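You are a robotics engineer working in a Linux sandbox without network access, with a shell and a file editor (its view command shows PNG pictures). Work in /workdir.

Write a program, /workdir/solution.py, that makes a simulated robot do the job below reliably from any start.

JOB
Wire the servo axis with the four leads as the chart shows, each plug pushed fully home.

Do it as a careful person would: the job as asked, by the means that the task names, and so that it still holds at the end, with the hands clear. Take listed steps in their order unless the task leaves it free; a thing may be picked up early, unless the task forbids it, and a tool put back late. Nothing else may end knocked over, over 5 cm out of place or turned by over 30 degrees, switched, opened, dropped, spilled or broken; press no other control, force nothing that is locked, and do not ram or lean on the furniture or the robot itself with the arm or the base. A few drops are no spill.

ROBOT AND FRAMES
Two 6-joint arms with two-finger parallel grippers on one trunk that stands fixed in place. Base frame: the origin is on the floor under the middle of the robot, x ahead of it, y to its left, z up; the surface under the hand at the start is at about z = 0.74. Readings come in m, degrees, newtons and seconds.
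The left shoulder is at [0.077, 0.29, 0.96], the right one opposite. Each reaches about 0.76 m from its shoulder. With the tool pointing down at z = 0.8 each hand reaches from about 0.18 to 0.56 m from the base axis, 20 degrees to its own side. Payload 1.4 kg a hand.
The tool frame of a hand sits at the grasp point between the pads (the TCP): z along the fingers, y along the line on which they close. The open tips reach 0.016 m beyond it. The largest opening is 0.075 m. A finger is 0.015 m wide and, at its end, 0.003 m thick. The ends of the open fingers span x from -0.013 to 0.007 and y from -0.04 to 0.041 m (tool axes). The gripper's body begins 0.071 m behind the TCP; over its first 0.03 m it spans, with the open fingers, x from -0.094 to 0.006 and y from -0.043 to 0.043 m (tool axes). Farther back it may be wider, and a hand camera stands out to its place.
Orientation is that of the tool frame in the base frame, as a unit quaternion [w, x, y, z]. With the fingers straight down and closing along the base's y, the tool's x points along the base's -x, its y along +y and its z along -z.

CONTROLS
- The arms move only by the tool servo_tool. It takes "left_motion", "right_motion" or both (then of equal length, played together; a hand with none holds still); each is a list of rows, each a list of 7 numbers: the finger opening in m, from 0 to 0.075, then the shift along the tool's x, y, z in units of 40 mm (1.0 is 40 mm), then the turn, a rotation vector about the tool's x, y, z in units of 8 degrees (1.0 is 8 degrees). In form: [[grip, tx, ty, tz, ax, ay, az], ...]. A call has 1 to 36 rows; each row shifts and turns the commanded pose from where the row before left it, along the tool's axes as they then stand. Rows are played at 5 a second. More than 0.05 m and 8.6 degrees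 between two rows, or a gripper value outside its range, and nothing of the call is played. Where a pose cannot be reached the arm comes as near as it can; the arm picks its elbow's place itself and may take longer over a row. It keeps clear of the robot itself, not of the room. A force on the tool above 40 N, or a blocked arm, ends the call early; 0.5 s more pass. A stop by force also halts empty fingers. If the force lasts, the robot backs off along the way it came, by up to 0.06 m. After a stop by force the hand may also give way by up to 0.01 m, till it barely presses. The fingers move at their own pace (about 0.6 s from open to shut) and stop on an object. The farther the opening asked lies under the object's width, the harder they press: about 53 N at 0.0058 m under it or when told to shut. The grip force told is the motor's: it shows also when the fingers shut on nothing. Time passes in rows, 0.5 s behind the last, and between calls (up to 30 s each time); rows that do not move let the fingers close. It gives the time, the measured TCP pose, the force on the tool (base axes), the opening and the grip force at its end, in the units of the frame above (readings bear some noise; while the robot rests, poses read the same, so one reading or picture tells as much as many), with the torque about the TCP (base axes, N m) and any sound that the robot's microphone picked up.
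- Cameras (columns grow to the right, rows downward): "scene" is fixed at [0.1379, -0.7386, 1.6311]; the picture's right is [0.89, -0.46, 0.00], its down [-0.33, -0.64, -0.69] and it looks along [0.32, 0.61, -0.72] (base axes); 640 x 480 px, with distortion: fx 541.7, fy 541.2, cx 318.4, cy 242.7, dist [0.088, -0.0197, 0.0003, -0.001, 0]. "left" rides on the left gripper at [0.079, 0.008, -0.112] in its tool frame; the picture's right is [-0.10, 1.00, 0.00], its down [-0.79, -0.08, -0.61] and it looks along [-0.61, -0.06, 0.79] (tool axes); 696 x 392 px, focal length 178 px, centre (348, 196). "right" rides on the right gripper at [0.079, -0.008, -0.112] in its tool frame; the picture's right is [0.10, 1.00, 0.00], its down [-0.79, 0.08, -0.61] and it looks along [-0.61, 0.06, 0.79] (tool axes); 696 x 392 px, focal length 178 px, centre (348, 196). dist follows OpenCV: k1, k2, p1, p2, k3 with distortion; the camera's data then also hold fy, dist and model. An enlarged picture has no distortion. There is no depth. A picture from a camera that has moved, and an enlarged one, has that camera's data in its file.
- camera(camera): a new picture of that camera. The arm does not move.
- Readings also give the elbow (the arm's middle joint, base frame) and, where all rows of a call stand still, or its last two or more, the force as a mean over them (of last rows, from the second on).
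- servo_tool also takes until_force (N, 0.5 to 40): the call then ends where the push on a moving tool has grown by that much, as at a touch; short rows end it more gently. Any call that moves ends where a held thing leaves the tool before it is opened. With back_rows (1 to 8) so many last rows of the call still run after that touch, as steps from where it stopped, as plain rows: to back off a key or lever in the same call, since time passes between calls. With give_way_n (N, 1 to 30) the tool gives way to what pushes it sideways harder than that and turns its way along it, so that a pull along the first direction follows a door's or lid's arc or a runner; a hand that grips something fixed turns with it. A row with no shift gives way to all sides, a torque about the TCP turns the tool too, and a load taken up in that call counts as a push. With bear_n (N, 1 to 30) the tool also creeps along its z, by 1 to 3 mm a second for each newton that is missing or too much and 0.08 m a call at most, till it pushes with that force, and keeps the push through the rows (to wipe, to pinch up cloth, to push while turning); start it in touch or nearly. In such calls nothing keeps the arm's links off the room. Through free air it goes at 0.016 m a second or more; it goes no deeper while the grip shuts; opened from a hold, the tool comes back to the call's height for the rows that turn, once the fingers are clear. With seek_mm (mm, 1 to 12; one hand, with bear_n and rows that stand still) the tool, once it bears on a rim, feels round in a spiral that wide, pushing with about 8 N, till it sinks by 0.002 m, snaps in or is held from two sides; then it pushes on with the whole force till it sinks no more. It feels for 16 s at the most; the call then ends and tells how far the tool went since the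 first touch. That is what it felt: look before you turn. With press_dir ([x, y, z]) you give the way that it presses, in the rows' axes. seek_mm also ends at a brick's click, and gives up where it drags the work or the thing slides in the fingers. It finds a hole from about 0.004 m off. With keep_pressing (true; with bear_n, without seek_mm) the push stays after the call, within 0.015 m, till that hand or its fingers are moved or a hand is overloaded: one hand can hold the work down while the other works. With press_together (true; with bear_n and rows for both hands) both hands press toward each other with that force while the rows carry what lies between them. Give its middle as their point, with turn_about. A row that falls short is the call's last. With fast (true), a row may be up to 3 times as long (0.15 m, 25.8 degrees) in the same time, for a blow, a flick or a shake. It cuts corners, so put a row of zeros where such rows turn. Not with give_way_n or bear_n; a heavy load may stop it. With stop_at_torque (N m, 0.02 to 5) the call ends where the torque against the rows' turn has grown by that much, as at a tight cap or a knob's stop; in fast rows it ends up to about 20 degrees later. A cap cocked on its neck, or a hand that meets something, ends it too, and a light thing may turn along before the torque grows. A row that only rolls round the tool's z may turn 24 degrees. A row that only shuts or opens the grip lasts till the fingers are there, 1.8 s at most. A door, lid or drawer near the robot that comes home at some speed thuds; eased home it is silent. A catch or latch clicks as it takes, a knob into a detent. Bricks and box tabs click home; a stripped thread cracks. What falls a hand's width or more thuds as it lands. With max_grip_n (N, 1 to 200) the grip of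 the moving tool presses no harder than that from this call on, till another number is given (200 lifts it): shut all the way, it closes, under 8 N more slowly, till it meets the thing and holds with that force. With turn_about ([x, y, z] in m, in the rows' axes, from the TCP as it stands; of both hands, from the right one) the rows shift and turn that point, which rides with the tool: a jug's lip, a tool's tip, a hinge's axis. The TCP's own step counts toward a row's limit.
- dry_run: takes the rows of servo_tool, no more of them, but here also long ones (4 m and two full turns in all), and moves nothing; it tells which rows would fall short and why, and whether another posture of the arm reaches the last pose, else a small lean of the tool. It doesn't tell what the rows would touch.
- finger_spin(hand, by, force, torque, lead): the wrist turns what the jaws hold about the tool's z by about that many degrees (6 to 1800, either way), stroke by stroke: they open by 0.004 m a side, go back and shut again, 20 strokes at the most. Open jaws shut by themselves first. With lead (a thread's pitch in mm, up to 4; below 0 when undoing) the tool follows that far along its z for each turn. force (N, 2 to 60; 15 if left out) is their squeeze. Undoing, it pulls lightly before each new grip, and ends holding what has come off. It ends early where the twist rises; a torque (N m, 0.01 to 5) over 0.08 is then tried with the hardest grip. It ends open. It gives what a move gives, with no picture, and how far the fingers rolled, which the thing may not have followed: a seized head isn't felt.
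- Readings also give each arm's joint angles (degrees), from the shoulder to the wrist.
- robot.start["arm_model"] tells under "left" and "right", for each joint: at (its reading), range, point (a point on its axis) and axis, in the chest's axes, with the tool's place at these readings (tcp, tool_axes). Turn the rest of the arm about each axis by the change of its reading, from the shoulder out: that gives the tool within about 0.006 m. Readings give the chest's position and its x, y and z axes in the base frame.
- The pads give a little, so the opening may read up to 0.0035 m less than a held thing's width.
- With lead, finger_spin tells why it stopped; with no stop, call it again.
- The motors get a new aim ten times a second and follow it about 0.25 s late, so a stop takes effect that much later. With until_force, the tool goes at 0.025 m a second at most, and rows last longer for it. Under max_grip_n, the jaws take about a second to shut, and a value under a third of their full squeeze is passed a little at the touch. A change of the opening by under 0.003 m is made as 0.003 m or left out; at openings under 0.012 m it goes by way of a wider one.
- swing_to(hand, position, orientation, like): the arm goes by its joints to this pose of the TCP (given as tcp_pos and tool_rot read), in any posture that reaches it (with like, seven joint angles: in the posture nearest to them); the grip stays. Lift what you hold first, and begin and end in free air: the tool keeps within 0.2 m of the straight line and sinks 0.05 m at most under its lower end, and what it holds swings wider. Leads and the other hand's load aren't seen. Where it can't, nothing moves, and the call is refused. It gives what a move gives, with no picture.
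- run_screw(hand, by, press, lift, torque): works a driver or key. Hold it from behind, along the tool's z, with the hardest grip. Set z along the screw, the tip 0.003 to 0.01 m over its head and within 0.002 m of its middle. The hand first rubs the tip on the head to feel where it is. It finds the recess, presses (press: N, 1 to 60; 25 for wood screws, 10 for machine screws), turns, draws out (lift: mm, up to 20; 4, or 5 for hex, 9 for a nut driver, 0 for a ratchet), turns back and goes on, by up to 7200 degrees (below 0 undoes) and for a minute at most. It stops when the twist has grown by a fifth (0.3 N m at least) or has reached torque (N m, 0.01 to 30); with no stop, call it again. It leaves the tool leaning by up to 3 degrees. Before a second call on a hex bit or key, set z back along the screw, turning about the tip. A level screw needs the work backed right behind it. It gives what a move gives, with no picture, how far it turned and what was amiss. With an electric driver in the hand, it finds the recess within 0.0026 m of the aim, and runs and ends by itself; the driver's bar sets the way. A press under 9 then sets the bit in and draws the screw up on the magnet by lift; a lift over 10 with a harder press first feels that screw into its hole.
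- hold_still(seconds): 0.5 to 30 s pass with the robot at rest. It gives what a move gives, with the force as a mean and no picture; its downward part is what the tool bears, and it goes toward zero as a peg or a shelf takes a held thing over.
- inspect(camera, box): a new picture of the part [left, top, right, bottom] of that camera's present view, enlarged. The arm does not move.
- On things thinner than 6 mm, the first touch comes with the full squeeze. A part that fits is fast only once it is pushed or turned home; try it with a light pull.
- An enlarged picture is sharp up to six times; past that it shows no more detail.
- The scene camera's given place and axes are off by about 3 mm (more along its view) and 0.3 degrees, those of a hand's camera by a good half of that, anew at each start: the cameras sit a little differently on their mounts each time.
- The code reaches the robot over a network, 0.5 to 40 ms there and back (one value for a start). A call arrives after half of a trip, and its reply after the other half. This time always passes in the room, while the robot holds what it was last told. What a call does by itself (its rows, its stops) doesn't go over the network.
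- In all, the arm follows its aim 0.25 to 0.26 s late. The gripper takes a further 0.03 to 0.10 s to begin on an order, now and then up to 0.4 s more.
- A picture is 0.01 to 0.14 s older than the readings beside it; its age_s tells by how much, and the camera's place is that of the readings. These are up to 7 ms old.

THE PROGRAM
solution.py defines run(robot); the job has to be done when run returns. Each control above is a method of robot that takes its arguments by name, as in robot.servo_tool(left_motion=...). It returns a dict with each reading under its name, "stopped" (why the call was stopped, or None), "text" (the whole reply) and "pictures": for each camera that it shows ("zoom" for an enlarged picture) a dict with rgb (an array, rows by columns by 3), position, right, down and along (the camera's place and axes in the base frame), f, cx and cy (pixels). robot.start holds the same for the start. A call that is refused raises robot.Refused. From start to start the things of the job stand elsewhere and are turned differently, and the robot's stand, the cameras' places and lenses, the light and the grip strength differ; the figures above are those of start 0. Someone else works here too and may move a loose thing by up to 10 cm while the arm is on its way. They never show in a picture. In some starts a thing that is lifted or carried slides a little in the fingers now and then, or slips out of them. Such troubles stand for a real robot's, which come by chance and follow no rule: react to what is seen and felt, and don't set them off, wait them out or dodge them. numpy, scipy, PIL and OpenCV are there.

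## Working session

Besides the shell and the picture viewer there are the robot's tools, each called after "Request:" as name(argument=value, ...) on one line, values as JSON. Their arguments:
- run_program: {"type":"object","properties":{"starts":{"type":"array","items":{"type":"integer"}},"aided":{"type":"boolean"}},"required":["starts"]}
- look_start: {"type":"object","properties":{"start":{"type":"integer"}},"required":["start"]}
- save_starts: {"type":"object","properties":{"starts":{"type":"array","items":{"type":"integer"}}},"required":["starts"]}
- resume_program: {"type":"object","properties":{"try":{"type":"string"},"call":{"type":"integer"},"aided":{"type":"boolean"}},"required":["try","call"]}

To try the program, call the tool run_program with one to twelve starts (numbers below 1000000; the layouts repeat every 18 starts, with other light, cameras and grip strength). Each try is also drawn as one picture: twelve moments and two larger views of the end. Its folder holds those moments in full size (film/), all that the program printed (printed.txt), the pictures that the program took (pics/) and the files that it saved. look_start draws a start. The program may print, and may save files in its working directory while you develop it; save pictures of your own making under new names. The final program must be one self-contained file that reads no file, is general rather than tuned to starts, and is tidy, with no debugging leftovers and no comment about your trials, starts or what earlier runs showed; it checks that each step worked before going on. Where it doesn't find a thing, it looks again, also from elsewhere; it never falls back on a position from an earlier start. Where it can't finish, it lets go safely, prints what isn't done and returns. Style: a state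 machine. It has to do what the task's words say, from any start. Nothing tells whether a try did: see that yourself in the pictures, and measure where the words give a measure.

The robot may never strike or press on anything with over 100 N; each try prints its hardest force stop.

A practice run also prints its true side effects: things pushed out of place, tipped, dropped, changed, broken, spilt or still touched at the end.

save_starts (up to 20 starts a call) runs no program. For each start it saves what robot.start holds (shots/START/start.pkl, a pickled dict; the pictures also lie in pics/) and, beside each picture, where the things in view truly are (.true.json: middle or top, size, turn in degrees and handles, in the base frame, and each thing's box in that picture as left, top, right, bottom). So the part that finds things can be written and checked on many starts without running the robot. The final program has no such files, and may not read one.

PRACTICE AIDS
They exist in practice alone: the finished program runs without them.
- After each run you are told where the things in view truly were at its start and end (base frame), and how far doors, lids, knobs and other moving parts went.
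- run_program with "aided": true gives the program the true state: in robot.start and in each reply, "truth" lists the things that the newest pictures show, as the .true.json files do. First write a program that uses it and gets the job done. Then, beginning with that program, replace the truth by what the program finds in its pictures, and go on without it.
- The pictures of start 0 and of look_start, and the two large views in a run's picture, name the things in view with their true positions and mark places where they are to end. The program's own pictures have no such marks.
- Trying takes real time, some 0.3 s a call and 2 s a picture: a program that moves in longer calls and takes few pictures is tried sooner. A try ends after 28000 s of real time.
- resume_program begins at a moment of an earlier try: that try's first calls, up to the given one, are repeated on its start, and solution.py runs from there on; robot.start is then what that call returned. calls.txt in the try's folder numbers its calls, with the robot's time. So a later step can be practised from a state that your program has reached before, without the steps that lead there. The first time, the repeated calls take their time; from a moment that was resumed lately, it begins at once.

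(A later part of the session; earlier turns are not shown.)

View /workdir/v/m.png

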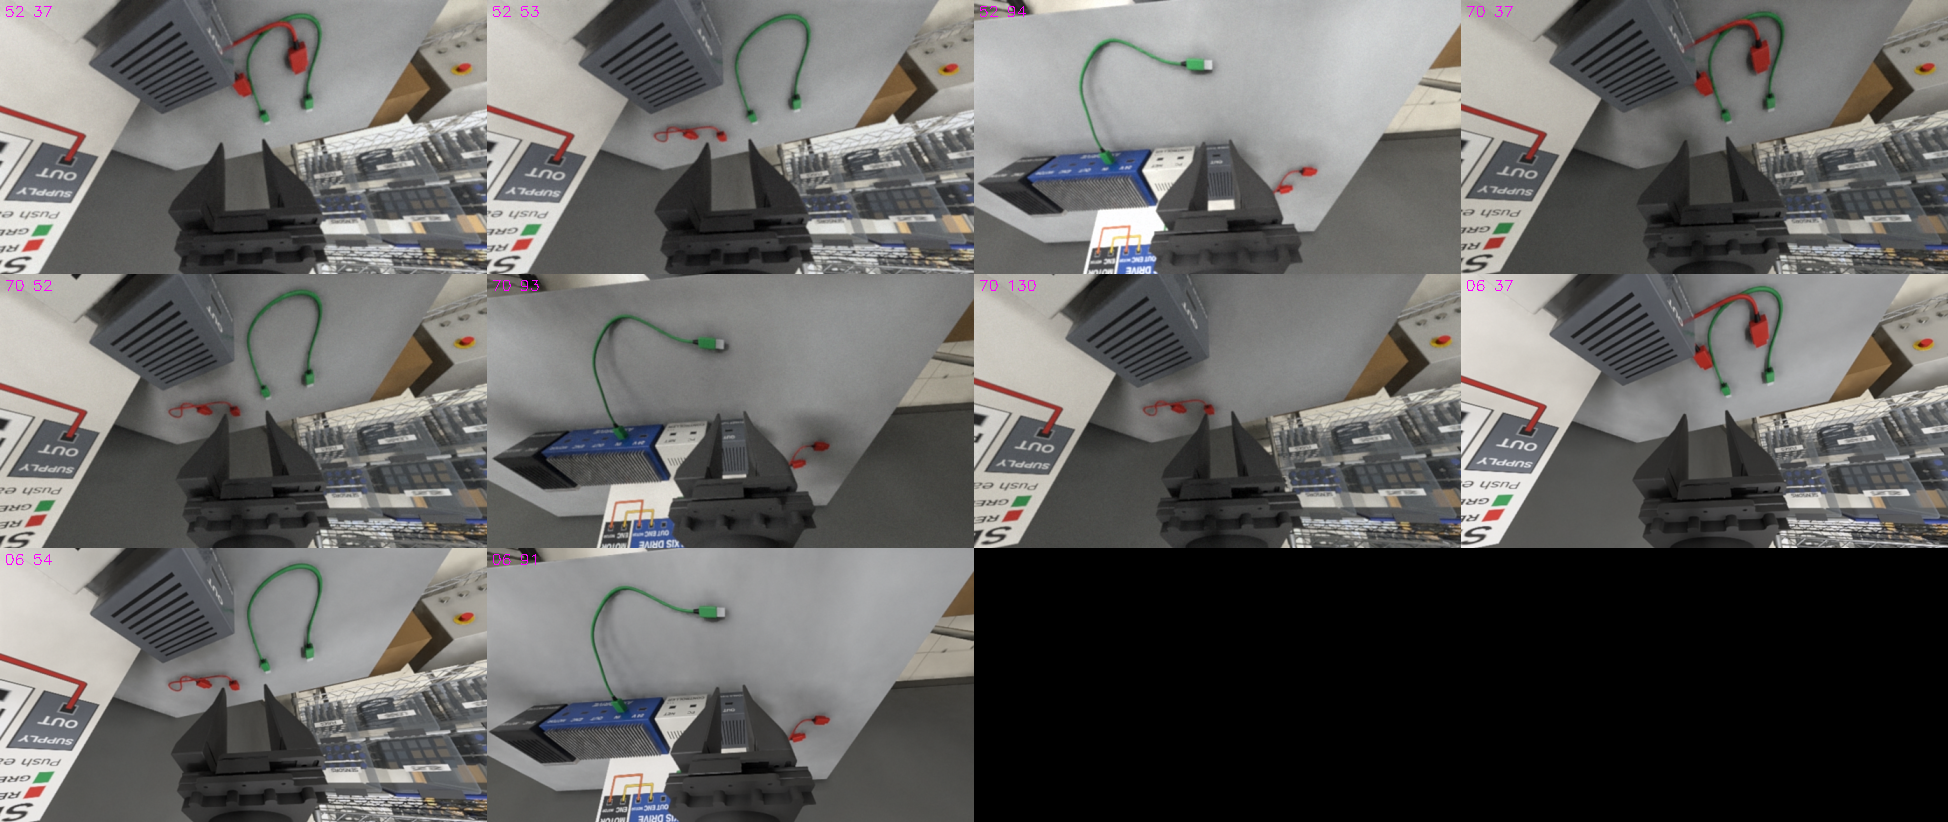

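```bash
cd /workdir; wc -l src/*.py; cat dev/build.sh; cat dev/p1.py; diff -r dev/src_038 src | head -300
```

```text
   159 src/10_geometry.py
    67 src/20_view.py
   183 src/30_panel.py
   350 src/40_plug.py
    46 src/42_chart.py
    59 src/45_room.py
   170 src/50_arm.py
   130 src/60_plan.py
   802 src/70_job.py
  1966 total
#!/bin/bash
# usage: dev/build.sh  (final)   |   dev/build.sh dev [patch.py]  (with logging)
cd /workdir
if [ -n "$1" ]; then shift; cat src/[0-9]*.py dev/devlog.py "$@" > solution.py; else cat src/[0-9]*.py > solution.py; fi
python3 -m py_compile solution.py && rm -rf __pycache__
SETBACKS = 14
diff -r dev/src_038/60_plan.py src/60_plan.py
79a80
>         tip[2] = max(tip[2], -3 * MM) if on_side else tip[2]
80a82
>         self.laying = round(self.width + 4 * MM, 3) if on_side else self.opening
diff -r dev/src_038/70_job.py src/70_job.py
28c28,29
<         self.done, self.checked, self.allowance = False, False, 0.9 * MM
---
>         self.done = self.checked = self.put_aside = False
>         self.allowance = 0.9 * MM
40c41
<         self.panel, self.sockets, self.socket = None, [], None
---
>         self.panel, self.sockets, self.socket, self.due = None, [], None, None
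44c45
<         self.clutter, self.cables, self.failed_grasps, self.failed_pinches = [], [], [], []
---
>         self.spots, self.clutter, self.cables, self.failed_grasps, self.failed_pinches = {}, [], [], [], []
132c133
<         if self.socket.setbacks < SETBACKS or state in (self.let_go, self.back_off, self.shift_grip):
---
>         if self.socket.setbacks < SETBACKS or state in (self.let_go, self.tip_over, self.shift_grip, self.back_off):
279c280,281
<         self.socket, self.plug, self.laid, self.misfits, self.failed_grasps = socket, None, False, 0, []
---
>         self.socket = self.due = socket
>         self.plug, self.laid, self.misfits, self.failed_grasps = None, False, 0, []
303,304c305,306
<             spots = {each: ground.thick_spots() for each, ground in grounds.items()}
<             self.clutter += [place for places in spots.values() for place in places]
---
>             self.spots = {each: ground.thick_spots() for each, ground in grounds.items()}
>             self.clutter += [place for places in self.spots.values() for place in places]
307c309
<             for place in spots[kind][:8]:
---
>             for place in self.spots[kind][:8]:
326a329,330
>         if self.socket is not self.due:
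>             return self.choose
333c337,339
<         if plugs and not self.socket.twin.done and not self.laid and self.socket.tows < 3:
---
>         if plugs and not self.socket.twin.done and not self.laid:
>             if self.find_obstacle(plugs[0]):
>                 return self.reach
335c341,344
<             errands.insert(0 if self.on_panel(near)[0] > -0.05 else 1, (near, True))
---
>             if self.socket.put_aside:
>                 errands.insert(0, (near, False))
>             elif self.socket.tows < 3:
>                 errands.insert(0 if self.on_panel(near)[0] > -0.05 else 1, (near, True))
342a352,367
>     def find_obstacle(self, plug):
>         """Plan to put a later lead aside if it has a plug where this lead would drag it along; False if none has."""
>         later = [socket for socket in self.sockets if socket.arm is self.arm and socket.kind is not self.kind]
>         if later and not (later[0].done or later[0].put_aside or later[0].setbacks > 2):
>             for place in self.spots[later[0].kind][:6]:
>                 x, y, _ = carry(inverse(self.panel), place)
>                 if TABLE_FRONT + 0.02 < x < -0.055 and self.outward * (y - self.on_panel(plug)[1]) < 0:
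>                     self.socket = later[0]
>                     self.plug = self.see_plug(place)
>                     self.grasp = None if self.plug is None else self.plan_grasp()
>                     if self.grasp:
>                         self.towing = True
>                         return True
>                     self.socket = self.due
>         return False
> 
388,390c413,415
<                 self.grasp = self.plan_grasp()
<                 if self.grasp is None:
<                     return self.setback(self.drag, "no room for the fingers")
---
>                 if (grasp := self.plan_grasp()) is None:
>                     return self.missed(self.find, "no room for the fingers")
>                 self.grasp = grasp
446c471
<             places = [(-0.15, end, 0.17, 90)]
---
>             places = [(-0.15, end, 0.17, 90) if socket is self.due else (0.1, end, 0.22, 60)]
464,466c489,494
<         """The pose straight under the tool's in which the plug or an open finger all but touches the table."""
<         lowest = np.r_[self.load, [[0, side * self.grasp.opening / 2, 0.016] for side in (-1, 1)]]
<         return raised(tool, TABLE_Z + 1.5 * MM - carry(tool, lowest)[:, 2].min())
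---
>         """The pose straight under the tool's in which the plug or an open finger all but touches the table.
> 
>         A plug that is to be tipped over has to rest on the table before the fingers open.
>         """
>         lowest = np.r_[self.load, [[0, side * self.grasp.laying / 2, 0.016] for side in (-1, 1)]]
>         return raised(tool, TABLE_Z + (-3.5 if self.grasp.on_side else 0.5) * MM - carry(tool, lowest)[:, 2].min())
476,477c504,505
<         tilt = -np.arcsin(self.held[2, 0])
<         hand = self.held @ pose(axes=turn([0, tilt - np.clip(tilt, -15 * DEG, 46 * DEG), 0]))
---
>         tilt, limits = -np.arcsin(self.held[2, 0]), np.radians((5, 20) if self.grasp.on_side else (-15, 46))
>         hand = self.held @ pose(axes=turn([0, tilt - np.clip(tilt, *limits), 0]))
485c513
<                 if (self.is_free(*place) and freedom(self.room, arm, goal, self.grasp.opening) > 0.3
---
>                 if (self.is_free(*place) and freedom(self.room, arm, goal, self.grasp.laying) > 0.3
495a524
>                 state = self.tip_over if self.grasp.on_side else self.let_go if self.towing else self.shift_grip
498c527,528
<                     return self.let_go
---
>                     self.socket.put_aside = self.socket is not self.due
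>                     return state
500,502c530
<                 if len(self.socket.layings) > 4:
<                     return self.setback(self.shift_grip, "the plug had to be laid down again")
<                 return self.shift_grip
---
>                 return state if len(self.socket.layings) < 5 else self.setback(state, "the plug was laid down again")
508a537,547
>     def tip_over(self):
>         """Let a plug that is held on its side sink flat: draw the lower finger from under it along the table."""
>         arm = self.arm
>         away = -np.sign(arm.aim[2, 1]) * arm.aim[:3, 1] * (1, 1, 0)
>         clear = raised(pose(0.025 * away / np.linalg.norm(away)) @ arm.aim, 2 * MM)
>         arm.grip(self.grasp.laying)
>         self.held = None
>         if freedom(self.room, arm, clear, arm.opening) > 0:
>             arm.move(clear, raised(clear, 0.012), pace=0.005)
>         return self.let_go
> 
518,519c557,558
<         if (self.grasp.on_side or self.grasp.backward or self.misfits or self.socket.setbacks >= SETBACKS
<                 or arm is not self.socket.plugger or freedom(self.room, arm, plug @ grasp.tool, grasp.opening) <= 0):
---
>         if (self.grasp.backward or self.misfits or self.socket.setbacks >= SETBACKS or arm is not self.socket.plugger
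>                 or freedom(self.room, arm, plug @ grasp.tool, grasp.opening) <= 0):
```

```bash
cd /workdir; cat src/70_job.py
```

```text
# ---------------------------------------------------------------- the job

# where the hand looks at the panel from to calibrate itself: place (from the row's middle, toward
# the arm's own side), heading, tilt and lean, and the place along the row that it looks at
SIGHTINGS = (((-0.12, 0.22, 0.11), -45, 35, 0, 0.08), ((-0.06, 0.26, 0.12), 0, 10, 0, 0.17),
             ((-0.14, 0.10, 0.17), 0, 18, -20, 0.06), ((-0.09, 0.10, 0.08), 0, 45, 22, 0.08),
             ((-0.10, 0.04, 0.10), 28, 25, 0, 0.09), ((-0.06, -0.06, 0.07), 0, 45, 0, -0.05))
STANDOFF = 0.025
RUN_UP = 0.015
TOUCH = 6
PECKS = 10
PUSHES = (6, 12, 16, 19, 22, 25, 27)
SETBACKS = 24


class Socket:
    """A socket that the chart wants a plug in; its twin takes the lead's other end.

    The arm on the lead's side fetches the plug. It plugs it in too, unless the socket is beyond its reach.
    """

    def __init__(self, name, kind, arm):
        self.name, self.kind, self.arm, self.plugger, self.twin = name, kind, arm, arm, None
        self.y = SOCKETS[name][0] * MM
        self.offset = pose([0, self.y, 0])
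        self.done = self.checked = self.put_aside = False
        self.allowance = 0.9 * MM
        self.setbacks, self.tows, self.layings = 0, 0, []


class Wiring:
    """The state machine. Each state is a method that returns the next one."""

    def __init__(self, robot):
        self.link = Link(robot)
        self.arms = [Arm(self.link, side) for side in ("left", "right")]
        self.room, self.drawing = Room(), Panel()
        self.panel, self.sockets, self.socket, self.due = None, [], None, None
        self.plug = self.grasp = self.held = self.mouth = self.anchor = None
        self.towing = self.laid = self.entered = False
        self.misfits = self.errors = 0
        self.spots, self.clutter, self.cables, self.failed_grasps, self.failed_pinches = {}, [], [], [], []

    def run(self):
        state = self.survey
        while state:
            try:
                state = state()
            except Exception as error:
                state = self.recover(state, error)

    def recover(self, state, error):
        """The state to go on with after a refused call or a computation that broke down."""
        self.errors += 1
        print(f"The step '{state.__name__}' failed: {error}")
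        if state == self.finish or self.errors > 9:
            return self.report
        if self.socket is None:
            return self.survey if self.errors < 3 else self.finish
        if self.errors > 6:
            for socket in self.sockets:
                socket.setbacks = SETBACKS
        return self.setback(self.choose if self.held is None else self.let_go, "starting afresh")

    # ---- moving and bookkeeping

    @property
    def kind(self):
        return self.socket.kind

    @property
    def home(self):
        return self.panel @ self.socket.offset

    @property
    def outward(self):
        """The sign of y toward the side that the lead comes from."""
        return self.socket.arm.sign

    @property
    def row_end(self):
        return ROW_MIDDLE + self.outward * ROW_HALF

    @property
    def pivot(self):
        """The place on the table about which the lead swings once its other end is plugged in."""
        return carry(self.panel, [-0.05, self.socket.twin.y, -SOCKET_HEIGHT])

    @property
    def load(self):
        return () if self.held is None else carry(inverse(self.held), self.kind.corners)

    def on_panel(self, plug):
        """Where the plug's middle is in the panel's frame."""
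        return carry(inverse(self.panel) @ plug, self.kind.middle)

    def go(self, goal, lowest=TRAVEL_Z, pace=0.035, **options):
        poses = route(self.room, self.arm, goal, self.load, lowest, pace)
        arrived = poses is not None and self.arm.play(poses, rest=1, **options)
        if arrived and self.held is None and goal[2, 3] > TRAVEL_Z:
            self.arm.catch_up()
        return arrived

    def look_down(self, point, distance, heading, tilts=(0, 15, 30, 45)):
        return any(self.go(target) for target in vantage(self.room, self.arm, point, distance, heading, tilts))

    def come_down(self, target):
        """Lower the hand from above the pose into it. Among the leads it may pull at any plug."""
        arm = self.arm
        for socket in self.sockets:
            socket.checked = False
        bias = arm.aim @ inverse(arm.tool)
        return (arm.move(bias @ raised(target, 0.022), bias @ target, pace=0.01)
                and arm.settle(target, 1.5 * MM, tries=3))

    def park(self):
        self.arm.opening = 0.04
        return any(self.go(pose([0.31, self.arm.sign * 0.46, height], tool_axes(self.arm.sign * 45 * DEG, 15 * DEG)))
                   for height in (0.94, 0.92, 0.96))

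    def use(self, arm):
        if arm is not self.arm:
            self.park()
            self.arm = arm

    def setback(self, state, why):
        """Count a failed step against the socket and go on with that state, or give the socket up."""
        print(f"{self.socket.name}: {why}.")
        self.socket.setbacks += 1
        if self.socket.setbacks < SETBACKS or state in (self.let_go, self.tip_over, self.shift_grip, self.back_off):
            return state
        return self.choose if self.held is None else self.put_down

    # ---- looking

    def see_panel(self, at, zoom, reach):
        view = self.arm.look(at, zoom)
        return view, self.drawing.locate(view, inverse(view.camera) @ self.panel, reach, 4)

    def see_plug(self, place, expected=None):
        """The pose of the free plug at about that place or borne up above it; None if there is none.

        Where the expected plug is half hidden, it is taken to lie as it did.
        """
        sight = self.arm.camera[:3, 3] - place
        view = self.arm.look(place, np.clip(24 * np.linalg.norm(sight), 2.5, 6))
        for lift in (0, 0.02):
            ground = Ground(view, self.kind, self.room, place + lift * sight / sight[2], 0.03, MM)
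            plug = ground.plug(expected)
            if plug is not None and self.room.distances(carry(plug, [self.kind.middle]))[0] > 0:
                return plug
            if expected is not None and lift == 0 and ground.likeness(expected) > -0.1:
                return expected
        return None

    def see_held(self):
        """Measure how the plug sits between the fingers; False if it is no longer there."""
        arm = self.arm
        if abs(arm.reading("grip_width") - self.grasp.width) > 4 * MM:
            return False
        view = arm.look(carry(arm.tool @ inverse(self.held), self.kind.middle), 6)
        seen, clarity = held_plug(view, self.kind, inverse(squared(self.held) @ arm.mount))
        if clarity > 0.38:
            self.held = inverse(arm.mount @ seen)
        elif self.socket.setbacks < 4:
            self.misfits += 1
        return True

    def see_mouth(self, reach):
        """Measure the socket from the hand; gives where the held plug's tip is in the socket's frame, or None."""
        view, found = self.see_panel(carry(self.arm.tool @ inverse(self.held), [0.01, 0, 0]), 3, reach)
        if not found:
            return None
        self.mouth = view.camera @ found[0] @ self.socket.offset
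        return carry(inverse(self.mouth) @ self.arm.tool @ inverse(self.held), [self.kind.nose, 0, 0])

    def see_seat(self):
        """How far the plug stands out of its socket, infinite if it is gone; None if the socket was not seen."""
        gaps, above = [], carry(self.home, [-0.012, 0, 0.013])
        for heading, distance in ((0, 0.2), (20, 0.2), (-20, 0.22)):
            if self.look_down(above, distance, heading * DEG, (30, 40, 20)):
                view, found = self.see_panel(above, 3.5, 12)
                if found:
                    self.mouth = view.camera @ found[0] @ self.socket.offset
                    proud, yaw, clarity = proud_by(view, self.kind, found[0] @ self.socket.offset)
                    gaps.append(proud if clarity > 0.38 else np.inf)
                    if clarity > 0.38:
                        self.plug = self.mouth @ pose([-proud, 0, 0], level(yaw))
                        if not self.socket.allowance <= proud <= 2 * MM:
                            break
        return min(gaps, default=None)

    # ---- states: getting to know the bench

    def survey(self):
        """Find the devices and the chart, and calibrate each arm against the panel."""
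        self.room.put("unseen devices", np.eye(4), (0.42, -0.8, 0.7), (1, 0.8, TABLE_Z + 0.11))
        self.room.put("unseen chart", np.eye(4), (0.58, -0.5, 0.7), (1, 0.5, TABLE_Z + 0.29))
        for self.arm in self.arms:
            self.park()
        calibration, chart = Calibration(self.arms), None
        for arm in self.arms:
            self.use(arm)
            if not self.calibrate(calibration):
                print("The devices were not found.")
                return self.finish
            chart = chart or self.see_chart()
        if chart is None:
            print("The chart could not be read.")
            return self.finish
        self.room.drop("unseen")
        self.room.put("chart", chart[0], (-0.02, -0.23, -0.02), (0.2, 0.23, 0.32))
        self.list_sockets(chart[1])
        return self.choose

    def calibrate(self, calibration):
        arm, found = self.arm, None
        for y, height, heading in ((-0.04, 0.93, 0), (0.08, 0.96, -10), (0.2, 0.96, -25), (0.3, 0.98, -40)):
            if self.go(pose([0.35, arm.sign * y, height], tool_axes(arm.sign * heading * DEG, 45 * DEG))):
                view = arm.look(carry(arm.camera, [0, -0.4, 1]), 1.8)
                if found := self.drawing.discover(view):
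                    break
        if not found:
            return False
        table = np.stack(np.meshgrid(np.linspace(-0.1, -0.02, 20), np.linspace(-0.1, 0.2, 20), -SOCKET_HEIGHT), -1)
        grey = np.median(sample(view.rgb, view.pixels(found[0], table[:, :, 0])), axis=(0, 1))
        arm.balance = grey.mean() / grey
        self.learn(calibration, found)
        for place, heading, tilt, lean, along in SIGHTINGS:
            target = self.panel @ pose(np.multiply(place, (1, arm.sign, 1)) + (0, ROW_MIDDLE, 0),
                                       tool_axes(*np.radians([arm.sign * heading, tilt, arm.sign * lean])))
            if freedom(self.room, arm, target, arm.span) > 0 and self.go(target):
                _, found = self.see_panel(carry(self.panel, [0, ROW_MIDDLE + arm.sign * along, 0]), 2, 25)
                if found:
                    self.learn(calibration, found)
        return True

    def learn(self, calibration, found):
        calibration.add(self.arm, *found)
        self.panel = calibration.panel
        self.room.drop("unseen devices")
        for index, (left, right, front, back, top) in enumerate(CASES):
            self.room.put(f"device {index}", self.panel, np.array([front, right, -60]) * MM,
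                          np.array([back, left, top]) * MM)

    def see_chart(self):
        arm = self.arm
        for y, heading in ((0.02, 0), (0.14, -15), (-0.08, 10)):
            if self.go(self.panel @ pose([-0.08, ROW_MIDDLE + arm.sign * y, 0.24],
                                         tool_axes(arm.sign * heading * DEG, 62 * DEG))):
                if chart := find_chart(arm.look(carry(self.panel, [0.26, ROW_MIDDLE, 0.1]), 2.5)):
                    return chart
        return None

    def list_sockets(self, wiring):
        """Give each lead to the arm on its side. Leads, and the two ends of each, go from the row's middle outward."""
        def outward(name):
            return abs(SOCKETS[name][0] * MM - ROW_MIDDLE)

        for colour in sorted(wiring, key=lambda colour: max(map(outward, wiring[colour]))):
            names = sorted(wiring[colour], key=outward)
            arm = self.arms[0 if SOCKETS[names[1]][0] * MM > ROW_MIDDLE else 1]
            inner, outer = (Socket(name, KINDS[colour], arm) for name in names)
            inner.twin, outer.twin = outer, inner
            self.sockets += [inner, outer]
            beyond = self.panel @ inner.offset @ pose([0.018, 0, 0]) @ Grasp(inner.kind, False, 46).held
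            if arm.kinematics.posture(beyond) is None:
                inner.plugger = next(other for other in self.arms if other is not arm)

    def choose(self):
        """Take up the next socket. When all are filled, look at each of them once more."""
        waiting = [socket for socket in self.sockets if not socket.checked and socket.setbacks < SETBACKS]
        if not waiting:
            return self.finish
        socket = min(waiting, key=lambda socket: (socket.done, socket.arm is not self.arm))
        self.use(socket.arm)
        self.socket = self.due = socket
        self.plug, self.laid, self.misfits, self.failed_grasps = None, False, 0, []
        return self.check if socket.done else self.find

    # ---- states: fetching a plug

    def lookouts(self):
        """Places where the free plugs may lie, likeliest first, each with a heading to look from."""
        sign, end, y = self.outward, self.row_end, self.socket.twin.y
        beside = [(0.03, end + sign * 0.1, 70), (-0.09, end + sign * 0.14, 20), (0.17, end + sign * 0.1, 10)]
        before = [(-0.1, y + sign * 0.24, 0), (-0.08, y, 0)]
        places = before + beside if self.socket.twin.done else beside + before
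        if self.laid:
            places.insert(0, (*self.on_panel(self.plug)[:2], 0))
        places += [(0.02, end + sign * 0.3, 60), (-0.17, end, 60), (-0.1, y - sign * 0.2, -30), (0.25, end + sign * 0.2, 30)]
        return [(carry(self.panel, [x, y, -SOCKET_HEIGHT]), sign * heading * DEG) for x, y, heading in places]

    def search(self):
        """The lead's free plugs, from as many lookouts as it takes."""
        arm, kind, plugs, self.clutter, self.cables = self.arm, self.kind, [], [], []
        for point, heading in self.lookouts():
            if not self.look_down(point, 0.3, heading):
                continue
            view = arm.look(point, 1.15)
            grounds = {each: Ground(view, each, self.room, point, 0.25, 2 * MM) for each in KINDS.values()}
            self.spots = {each: ground.thick_spots() for each, ground in grounds.items()}
            self.clutter += [place for places in self.spots.values() for place in places]
            self.cables += grounds[kind].cable_spots()
            duds, wanted = [], 1 if self.socket.twin.done else 2
            for place in self.spots[kind][:8]:
                if any(kind.covers(plug, place) for plug in plugs) or any(math.dist(place, dud) < 0.02 for dud in duds):
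                    continue
                plug = self.see_plug(place)
                if plug is None:
                    duds.append(place)
                elif not any(kind.covers(other, carry(plug, kind.middle)) for other in plugs):
                    plugs.append(plug)
                if len(plugs) == wanted:
< truncated lines 318-522 >
...] - arm.tool[2, 3]), pace=0.008)
                self.plug, self.laid = flat, not self.towing
                state = self.tip_over if self.grasp.on_side else self.let_go if self.towing else self.shift_grip
                if self.towing:
                    self.socket.tows += 1
                    self.socket.put_aside = self.socket is not self.due
                    return state
                self.socket.layings.append(place)
                return state if len(self.socket.layings) < 5 else self.setback(state, "the plug was laid down again")
            if arm.reading("grip_width") < self.grasp.width / 2:
                break
        if freedom(self.room, arm, self.grounded(arm.aim), self.grasp.opening) > 0:
            self.go(self.grounded(arm.aim), lowest=0, pace=0.01)
        return self.setback(self.let_go, "the plug did not get to the free table")

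    def tip_over(self):
        """Let a plug that is held on its side sink flat: draw the lower finger from under it along the table."""
        arm = self.arm
        away = -np.sign(arm.aim[2, 1]) * arm.aim[:3, 1] * (1, 1, 0)
        clear = raised(pose(0.025 * away / np.linalg.norm(away)) @ arm.aim, 2 * MM)
        arm.grip(self.grasp.laying)
        self.held = None
        if freedom(self.room, arm, clear, arm.opening) > 0:
            arm.move(clear, raised(clear, 0.012), pace=0.005)
        return self.let_go

    def shift_grip(self):
        """Swing the hand behind the plug, with the fingers so little apart that its lead cannot turn it.

        A lead that rises behind the plug is pushed by the hand and spoils the grip; a steeper hand clears it.
        """
        tilt = 33 if len(self.socket.layings) % 3 != 1 and self.grasp.direct and not well_held(self.held, 40) else 46
        arm, grasp = self.arm, Grasp(self.kind, False, tilt, play=3)
        plug = arm.tool @ inverse(self.held)
        plug = pose([*plug[:2, 3], self.plug[2, 3]], level(heading_of(plug)))
        if (self.grasp.backward or self.misfits or self.socket.setbacks >= SETBACKS or arm is not self.socket.plugger
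                or freedom(self.room, arm, plug @ grasp.tool, grasp.opening) <= 0):
            return self.let_go
        arm.grip(grasp.opening)
        self.held, self.grasp, self.plug = None, Grasp(self.kind, False, tilt), plug
        if not (arm.move(arm.aim @ inverse(arm.tool) @ plug @ grasp.tool, pace=0.02) and arm.settle(plug @ grasp.tool, 1.5 * MM, 3)):
            return self.setback(self.let_go, "the hand did not get behind the plug")
        return self.grip

    def plan_pinch(self, root):
        """A place on the cable and a way to take it: near the plug, or else farthest from the root."""
        def rank(spot):
            if self.plug is None:
                return -math.dist(spot[:3, 3], root)
            return abs(math.dist(spot[:3, 3], carry(self.plug, [-self.kind.length, 0, 0])) - 0.04)

        pinches = [grasp for grasp in Grasp.all(CABLE, False) if not grasp.direct and grasp.cost < 5.5]
        for spot in sorted(self.cables, key=rank):
            spot[2, 3] = TABLE_Z + CABLE.height / 2
            x, y, _ = carry(inverse(self.panel), spot[:3, 3])
            if (x > TABLE_FRONT + 0.012 and self.outward * (y - ROW_MIDDLE) > -0.12
                    and all(math.dist(spot[:3, 3], old) > 0.02 for old in [root, *self.failed_pinches])
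                    and (grasp := best_grasp(self.room, self.arm, spot, pinches, least=0.7))):
                return spot, grasp
        return None, None

    def drag(self):
        """Where no plug can be taken, pinch the cable."""
        arm, self.towing, self.laid = self.arm, not self.socket.twin.done, False
        goal = carry(self.panel, [*self.resting_place()[:2], -SOCKET_HEIGHT])
        spot, grasp = self.plan_pinch(goal if self.towing else self.pivot)
        if grasp is None:
            self.failed_pinches, self.failed_grasps = [], []
            return self.setback(self.find, "no cable to take hold of")
        self.grasp, arm.opening, place = grasp, grasp.opening, spot[:3, 3]
        self.failed_pinches.append(place)
        if not self.hover(raised(spot @ grasp.tool, HOVER)):
            return self.setback(self.drag, "no way to the cable")
        near = Ground(arm.look(place, 3), self.kind, self.room, place, 0.0, MM, CABLE.height).cable_spots()
        shift = min((each[:3, 3] - place for each in near), key=np.linalg.norm, default=np.zeros(3))
        target = pose(shift) @ spot @ grasp.tool
        if not (freedom(self.room, arm, target, arm.opening) > 0 and self.come_down(target)
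                and 1.2 * MM < arm.grip(0.0) < 0.01):
            return self.setback(self.let_go, "the fingers did not close on the cable")
        return self.haul

    def haul(self):
        """Draw the pinched cable toward the free table.

        A lead that is plugged in at one end is lifted and swung round that end, which also lands a hanging plug.
        """
        arm, angle = self.arm, 0.0
        place, goal = carry(arm.aim, [0, 0, 0.016]), carry(self.panel, [*self.resting_place()[:2], 0])
        if self.towing:
            way = (goal - place) * (1, 1, 0)
            way *= min(1, 0.1 / np.linalg.norm(way))
        else:
            now, then = ((point - self.pivot) * (1, 1, 0) for point in (place, goal))
            way = then * max(1, np.linalg.norm(now) / np.linalg.norm(then)) - now
            angle = np.arctan2(np.cross(now, then)[2], now @ then)
        for share, turning in product((1, 0.7, 0.4), (1, 0.5, 0)):
            end = raised(pose(place + share * way, level(share * turning * angle)) @ pose(-place) @ arm.aim, 0.012)
            if freedom(self.room, arm, end, arm.opening) > 0:
                if self.go(end, lowest=end[2, 3] if self.towing else TRAVEL_Z, pace=0.01, until_force=12):
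                    self.failed_pinches, self.failed_grasps = [], []
                break
        return self.let_go

    # ---- states: plugging in

    def room_to_push(self):
        """How deep the hand, as it holds the plug, has room to push it in; 0 if that is too little.

        Where the lead keeps spoiling the grip, part of the way will do: in the socket the plug can be taken better.
        """
        def has_room(depth):
            return freedom(self.room, self.arm, self.home @ pose([depth - self.kind.nose, 0, 0]) @ self.held,
                           self.grasp.parting) > 0

        if not (self.arm is self.socket.plugger and self.grasp.direct and well_held(self.held) and has_room(-STANDOFF)):
            return 0
        return next(filter(has_room, [self.kind.nose] + [5 * MM] * (len(self.socket.layings) > 1)), 0)

    def carry_over(self):
        """Bring the plug before its socket."""
        goal = self.home @ pose([-self.kind.nose - STANDOFF, 0, 0]) @ self.held
        if not self.go(goal, pace=0.02, lowest=TRAVEL_Z - 0.02):
            return self.setback(self.put_down if self.see_held() else self.let_go, "the plug did not get to the socket")
        return self.align

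    def hand_for(self, tip):
        """The tool's pose that holds the plug straight with its tip at that place in the socket's frame."""
        return self.mouth @ pose(np.subtract(tip, [self.kind.nose, 0, 0])) @ self.held

    def pressing(self, forces):
        """Rows that press the plug, where it is, with these forces in the socket's axes."""
        forces = [self.mouth[:3, :3] @ (force if np.ndim(force) else [force, 0, 0]) for force in forces]
        return self.arm.pressing(self.anchor, forces, carry(self.anchor @ inverse(self.held), [0, 0, 0]))

    def peck(self, anchor):
        """Run the plug up to the pose in one even move, lean on it lightly, and see where its tip is."""
        arm, axis = self.arm, self.mouth[:3, 0]
        rows = [arm.aim] if self.anchor is None else self.pressing([TOUCH / 2, 0])
        self.anchor = anchor
        start = pose(-RUN_UP * axis) @ anchor
        rows += line(rows[-1], start, pace=0.008) + line(start, anchor, pace=0.003)
        arm.play(rows + self.pressing(TOUCH * np.array([0, 0.25, 0.5, 0.75, 1, 1, 1])))
        return self.see_mouth(6)

    def align(self):
        """Look at the plug in the hand and at the socket before it."""
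        if not self.see_held():
            return self.setback(self.let_go, "the plug has slipped out")
        self.entered = False
        if self.misfits >= 2 or self.socket.setbacks >= SETBACKS:
            return self.setback(self.put_down, "the plug has to be taken anew")
        if not self.room_to_push():
            return self.setback(self.put_down, "the plug has slid in the fingers")
        if self.see_mouth(15) is None:
            return self.setback(self.put_down, "the socket cannot be made out")
        return self.enter

    def enter(self):
        """Touch the panel above the socket to learn its depth, then try for the mouth till the nose sinks in."""
        self.anchor, self.entered, aim = None, True, np.array([2 * MM, 0, 9 * MM])
        tip = self.peck(self.hand_for(aim))
        if tip is None or abs(tip[0]) > 8 * MM:
            return self.setback(self.back_off, "the panel is not where it was seen")
        sight = carry(self.held @ self.arm.mount, [0, 0, 0])
        self.held = pose(tip[0] * sight / sight[0]) @ self.held
        tip -= tip[0] * sight / sight[0]
        spots = grid(2, *[np.arange(-4, 4.1, 0.5)] * 2) * MM
        odds = 1 / (1 + (spots[:, 1] / (0.8 * MM)) ** 2 + (spots[:, 2] / (1.3 * MM)) ** 2) ** 2
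        for attempt in range(PECKS):
            step = (aim - tip) * (0, 1, 1) * (0.6 if attempt else 1) + spots[np.argmax(odds)] - aim
            aim = spots[np.argmax(odds)]
            tip = self.peck(pose(self.mouth[:3, :3] @ step) @ self.anchor)
            if tip is None:
                break
            if tip[0] > 0.9 * MM:
                self.anchor = self.hand_for(tip * (1, 0.5, 0.5))
                return self.push
            odds *= 1 - 0.8 * np.exp(-np.sum((spots - tip)[:, 1:] ** 2, axis=1) / (1.2 * MM) ** 2)
        self.misfits += 1
        return self.setback(self.back_off, "the nose did not go in")

    def push(self):
        """Push harder and harder, wiggling the plug so that it does not bind, till it snaps home.

        The hand rides up under the push, so the push slants down, the more the higher the hand is seen to be.
        """
        slant, first = np.array([1, 0, -0.2]), None
        self.link.heard("snap")
        for force in PUSHES:
            ramp = [step * slant for step in np.arange(TOUCH, force, 4.5)]
            sway, angles = (3.5, np.arange(24) * 15 * DEG) if force < 15 else (2.5, np.arange(12) * 30 * DEG)
            wiggle = [force * slant + sway * np.array([0, np.sin(2 * angle), np.sin(3 * angle)]) for angle in angles]
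            played = self.arm.play(self.pressing(ramp + wiggle + [force * slant] + ramp[::-1] + [TOUCH * slant] * 2))
            tip = self.see_mouth(8 if played else 20)
            if tip is None:
                break
            self.anchor = self.hand_for(tip * (1, 0.3, 0.3))
            if self.link.heard("snap") or (force > 20 and tip[0] > self.kind.nose - 0.8 * MM):
                return self.release
            if 0 < self.room_to_push() <= min(tip[0], 5 * MM):
                return self.release
            if not played or (force > 10 and tip[0] < 2 * MM):
                break
            first = tip if first is None else first
            slant = np.clip(slant - (tip - first) * (0, 0.08, 0.12) / MM, (1, -0.25, -0.6), (1, 0.25, 0))
        return self.setback(self.back_off, "the plug did not snap home")

    def back_off(self):
        """Draw the plug back from the panel for another try; if it sticks in the socket, leave it there."""
        self.misfits += 1
        self.arm.play(self.pressing([TOUCH / 2, 0, -3, -6, -9, -9, -9, -6]))
        tip = self.see_mouth(20)
        if tip is not None and tip[0] > 3 * MM and math.hypot(*tip[1:]) < 4 * MM:
            self.anchor = self.hand_for(tip * (1, 0.3, 0.3))
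            return self.release
        self.arm.move(self.hand_for([-STANDOFF, 0, 0]), pace=0.012)
        return self.align

    def release(self):
        """Open the fingers and draw them back and up."""
        arm = self.arm
        arm.play(self.pressing([TOUCH, 10, 12, 12, 12, 8, 4, 2, 1]))
        arm.grip(self.grasp.parting)
        self.held = None
        arm.move(pose(-0.02 * self.panel[:3, 0]) @ raised(self.anchor, 0.05), pace=0.01)
        return self.check

    def check(self):
        """Look whether the plug sits right against the panel. One that was pressed in again may sag a little."""
        socket, kind, self.entered = self.socket, self.kind, False
        half = np.array([kind.width, kind.height]) / 2 + MM
        self.room.put(socket.name, self.home, (-kind.length - 0.01, *-half), (0, *half))
        proud = self.see_seat()
        if proud is None:
            socket.done = True
            return self.setback(self.check, "the socket cannot be made out")
        socket.done = socket.checked = proud < socket.allowance
        if socket.done:
            return self.choose
        self.room.drop(socket.name)
        if proud > kind.nose + 2 * MM:
            return self.setback(self.choose, "the plug has come out")
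        socket.allowance = 1.4 * MM if proud < 2 * MM else socket.allowance
        return self.setback(self.regrip, "the plug is not fully home")

    def regrip(self):
        """Take hold again of a plug that stands out of its socket."""
        self.use(self.socket.plugger)
        arm, self.grasp, self.towing, self.entered = self.arm, Grasp(self.kind, False, 46, play=10), False, True
        arm.opening, target = self.grasp.opening, self.plug @ self.grasp.tool
        if (not (self.hover(raised(target, HOVER)) and self.come_down(target))
                or abs(arm.grip(0.0) - self.grasp.width) > 3.5 * MM):
            return self.setback(self.let_go, "the fingers did not close on the plug")
        self.held, self.anchor, standing = self.grasp.held, arm.tool, inverse(self.mouth) @ self.plug
        if self.see_mouth(15) is None:
            return self.setback(self.let_go, "the socket cannot be made out")
        self.held = guided = inverse(self.mouth @ standing) @ arm.tool
        self.see_held()
        distance, angle = gap(inverse(self.held), inverse(guided))
        if distance > 3 * MM or angle > 7 * DEG:
            self.held = guided
        return self.push

    def finish(self):
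        """Take the hands away."""
        for self.arm in self.arms:
            self.park()
        return self.report

    def report(self):
        """Say what is not done."""
        if not self.sockets:
            print("Not done: no lead is plugged in.")
        for socket in self.sockets:
            if not socket.checked:
                print(f"Not done: the {socket.kind.name} lead was not seen home in {socket.name}.")
        return None


def run(robot):
    Wiring(robot).run()
```

```bash
cd /workdir; sed -n 316,525p src/70_job.py
```

```text
                    plugs.append(plug)
                if len(plugs) == wanted:
                    return plugs
            if plugs and self.laid:
                break
        return plugs

    def find(self):
        """Choose a plug of the lead, and a way to take it.

        The plug that has its twin on its outer side goes in first, or the lead would cross itself. A twin that
        lies beside the devices is towed to the front before that, or it would be dragged against them.
        """
        if self.socket is not self.due:
            return self.choose
        is_near = self.laid and abs(self.on_panel(self.plug)[1] - self.socket.y) < 0.2
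        self.use(self.socket.plugger if is_near else self.socket.arm)
        plugs = self.search()
        plugs = sorted(plugs, key=lambda plug: -self.outward * sum(
            carry(inverse(upright(plug, self.kind)[0]), other[:3, 3])[1] for other in plugs))
        errands = [(plug, False) for plug in plugs]
        if plugs and not self.socket.twin.done and not self.laid:
            if self.find_obstacle(plugs[0]):
                return self.reach
            near = min(plugs, key=lambda plug: self.on_panel(plug)[0])
            if self.socket.put_aside:
                errands.insert(0, (near, False))
            elif self.socket.tows < 3:
                errands.insert(0 if self.on_panel(near)[0] > -0.05 else 1, (near, True))
        self.plug = None
        for self.plug, self.towing in errands:
            self.grasp = self.plan_grasp() if len(self.failed_grasps) < 3 else None
            if self.grasp:
                return self.reach
        return self.setback(self.drag, "no plug to take hold of")

    def find_obstacle(self, plug):
        """Plan to put a later lead aside if it has a plug where this lead would drag it along; False if none has."""
        later = [socket for socket in self.sockets if socket.arm is self.arm and socket.kind is not self.kind]
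        if later and not (later[0].done or later[0].put_aside or later[0].setbacks > 2):
            for place in self.spots[later[0].kind][:6]:
                x, y, _ = carry(inverse(self.panel), place)
                if TABLE_FRONT + 0.02 < x < -0.055 and self.outward * (y - self.on_panel(plug)[1]) < 0:
                    self.socket = later[0]
                    self.plug = self.see_plug(place)
                    self.grasp = None if self.plug is None else self.plan_grasp()
                    if self.grasp:
                        self.towing = True
                        return True
                    self.socket = self.due
        return False

    def plan_grasp(self):
        """The best way to take the plug among the other loose things; None too if it hangs at the table's edge.

        A plug has to turn to the panel by way of the outer side, or its lead gets a loop. So one that points
        past the robot to the inner side is best taken backward, unless it is the lead's last and can go straight in.
        """
        frame, on_side = upright(self.plug, self.kind)
        sunk = carry(frame, self.kind.middle)[2] < TABLE_Z + MM
        if self.on_panel(frame)[0] < TABLE_FRONT + 0.025 * sunk:
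            return None
        for index, place in enumerate(self.clutter):
            if not self.kind.covers(self.plug, place):
                self.room.put(f"loose {index}", pose(place), [-6 * MM] * 3, [6 * MM] * 3)
        grasps = [grasp for grasp in Grasp.all(self.kind, on_side) if grasp.manner not in self.failed_grasps]
        if self.outward * heading_of(frame) < -90 * DEG:
            for grasp in grasps:
                grasp.cost += 5 * (not grasp.backward and not (grasp.direct and self.socket.twin.done))
        grasp = best_grasp(self.room, self.arm, frame, grasps)
        self.room.drop("loose")
        return grasp

    def missed(self, state, why):
        self.failed_grasps.append(self.grasp.manner)
        return self.setback(state, why)

    def reach(self):
        """Bring the open fingers round the plug, following it if it has been moved."""
        arm, kind, lost = self.arm, self.kind, False
        for _ in range(5):
            arm.opening, frame = self.grasp.opening, upright(self.plug, kind)[0]
            hover, place = raised(frame @ self.grasp.tool, HOVER), carry(frame, kind.middle)
            blind = lost or self.room.hides((hover @ arm.mount)[:3, 3], carry(frame, [-kind.length, 0, 0]))
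            if not (self.look_down(place, 0.22, heading_of(frame)) if blind else self.hover(hover)):
                return self.missed(self.find, "no way to the plug")
            seen = self.see_plug(place, self.plug)
            if seen is None and not blind:
                lost = True
                continue
            if seen is None:
                self.laid = False
                return self.missed(self.find, "the plug is not where it was")
            self.plug, (moved, on_side) = seen, upright(seen, kind)
            (distance, angle), target = gap(moved, frame), moved @ self.grasp.tool
            if (on_side != self.grasp.on_side or distance > 0.02 or angle > 20 * DEG
                    or freedom(self.room, arm, target, arm.opening) <= 0):
                if (grasp := self.plan_grasp()) is None:
                    return self.missed(self.find, "no room for the fingers")
                self.grasp = grasp
            elif blind or (distance < 0.008 and angle < 10 * DEG):
                if (not blind or self.hover(raised(target, HOVER))) and self.come_down(target):
                    return self.grip
                return self.missed(self.let_go, "the fingers did not get down")
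        return self.missed(self.find, "the plug's place stays unsure")

    def hover(self, goal):
        distance, angle = gap(self.arm.aim, goal)
        return self.go(goal, lowest=TRAVEL_Z if distance > 0.025 or angle > 30 * DEG else 0)

    def grip(self):
        """Close the fingers, lift the plug and see how it is held."""
        arm = self.arm
        if abs(arm.grip(0.0) - self.grasp.width) > 3.5 * MM:
            return self.missed(self.let_go, "the fingers did not close on the plug alone")
        self.held, self.laid, self.misfits = self.grasp.held, False, 0
        self.clutter = [place for place in self.clutter if not self.kind.covers(self.plug, place)]
        if not (arm.move(raised(arm.aim, HOVER), pace=0.012) and self.see_held()):
            return self.missed(self.let_go, "the plug did not come up")
        self.failed_grasps = []
        return self.put_down if self.towing else self.draw_out

    def let_go(self):
        """Open the fingers, draw them out the way they point, and take them up."""
        arm, self.held = self.arm, None
        arm.grip(self.grasp.opening)
        back = arm.aim @ pose([0, 0, -0.025])
        if freedom(self.room, arm, back, arm.opening) <= 0:
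            back = raised(arm.aim, 0.015)
        arm.move(back, raised(back, 0.02), pace=0.012)
        if self.entered:
            return self.check
        return self.find if self.socket.setbacks < SETBACKS else self.choose

    def draw_out(self):
        """Take the plug to the free table before the devices, round the end of their row."""
        arm, sign = self.arm, self.outward
        plug = arm.tool @ inverse(self.held)
        x, y, _ = self.on_panel(plug)
        if x > -0.03 and sign * (y - self.row_end) > 0:
            y = self.row_end + sign * max(sign * (y - self.row_end), 0.06)
            goals = (self.panel @ pose([-0.06, y, 0.02], level(heading)) @ self.held
                     for heading in (heading_of(plug) / 2, heading_of(plug), 0))
            goal = next((goal for goal in goals if freedom(self.room, arm, goal, arm.span) > 0), None)
            if goal is not None and not self.go(goal, pace=0.02, lowest=0):
                return self.setback(self.put_down if self.see_held() else self.let_go, "the lead did not follow")
        return self.carry_over if self.room_to_push() else self.put_down

    def resting_place(self):
        """Where in the panel's frame, and with what heading, the plug is best laid down.

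        A plug that has to be laid down time and again goes where its lead is stretched out, to uncurl it.
        """
        socket, end = self.socket, self.row_end
        if self.towing:
            places = [(-0.15, end, 0.17, 90) if socket is self.due else (0.1, end, 0.22, 60)]
        elif socket.twin.done:
            places = [(-0.09, socket.twin.y, 0.15, 30), (-0.07, socket.twin.y, 0.23, 70), (-0.13, socket.twin.y, 0.18, 45)]
        else:
            places = [(-0.08, socket.y, 0.12, 15), (-0.07, end, 0.03, 30), (0.08, end, 0.13, 0)]
        x, y, aside, heading = places[len(socket.layings) // 2 % len(places)]
        return x, y + self.outward * aside, self.outward * heading * DEG

    def is_free(self, x, y, heading):
        """Whether a plug may be laid there: within its lead's length, and beside other plugs and loops."""
        middle = carry(self.panel @ pose([x, y, -SOCKET_HEIGHT], level(heading)), self.kind.middle)
        low, high = sorted((y, y - 0.08 * np.sin(heading)))
        loops = [sorted((socket.y, socket.twin.y)) for socket in self.sockets if socket.done and socket.twin.done]
        return (all(high < right - 0.045 or low > left + 0.045 for right, left in loops)
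                and all(math.dist(middle, place) > 0.045 for place in self.clutter)
                and not (self.socket.twin.done and math.hypot(x, y - self.socket.twin.y) > 0.26))

    def grounded(self, tool):
        """The pose straight under the tool's in which the plug or an open finger all but touches the table.

        A plug that is to be tipped over has to rest on the table before the fingers open.
        """
        lowest = np.r_[self.load, [[0, side * self.grasp.laying / 2, 0.016] for side in (-1, 1)]]
        return raised(tool, TABLE_Z + (-3.5 if self.grasp.on_side else 0.5) * MM - carry(tool, lowest)[:, 2].min())

    def layings(self):
        """Ways to lay the held plug down, best first: the place, the plug's pose and the tool's pose."""
        arm, kind, best = self.arm, self.kind, self.resting_place()
        rolls = np.radians((55, -55) if self.grasp.on_side else (0, 15, -15)) * (-1) ** len(self.socket.layings)
        turns = np.arange(45, 151, 15) * DEG - abs(best[2]) if self.grasp.backward else np.arange(-60, 91, 30) * DEG
        choices = grid(np.arange(-0.06, 0.05, 0.02), np.arange(-0.12, 0.13, 0.04), turns, rolls)
        choices = sorted(choices, key=lambda choice: np.sum(
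            np.abs(choice - (0, 0, 0, rolls[0])) / (0.02, 0.05, 40 * DEG, np.ptp(rolls) / 3)))
        tilt, limits = -np.arcsin(self.held[2, 0]), np.radians((5, 20) if self.grasp.on_side else (-15, 46))
        hand = self.held @ pose(axes=turn([0, tilt - np.clip(tilt, *limits), 0]))
        for again in [Grasp(kind, False, tilt) for tilt in (46, 10) if not self.towing] + [None]:
            for *change, roll in choices:
                place = best + np.multiply(change, (1, 1, self.outward))
                if again and any(math.hypot(*(place - old) * (1, 1, 0.06)) < 0.035 for old in self.socket.layings[-2:]):
                    continue
                flat = self.panel @ pose([*place[:2], kind.height / 2 - SOCKET_HEIGHT], level(place[2]))
                goal = self.grounded(flat @ pose(axes=level(0, 0, roll)) @ hand)
                if (self.is_free(*place) and freedom(self.room, arm, goal, self.grasp.laying) > 0.3
                        and (again is None or freedom(self.room, arm, flat @ again.tool, again.opening) > 0.8)):
                    yield place, flat, goal

    def put_down(self):
        """Lay the plug flat on the free table, where it can be taken again from behind."""
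        arm = self.arm
        for _, (place, flat, goal) in zip(range(6), self.layings()):
            if self.go(raised(goal, 0.025), pace=0.025, lowest=TRAVEL_Z - 0.04):
                arm.move(raised(arm.aim, goal[2, 3] - arm.tool[2, 3]), pace=0.008)
                self.plug, self.laid = flat, not self.towing
                state = self.tip_over if self.grasp.on_side else self.let_go if self.towing else self.shift_grip
                if self.towing:
```

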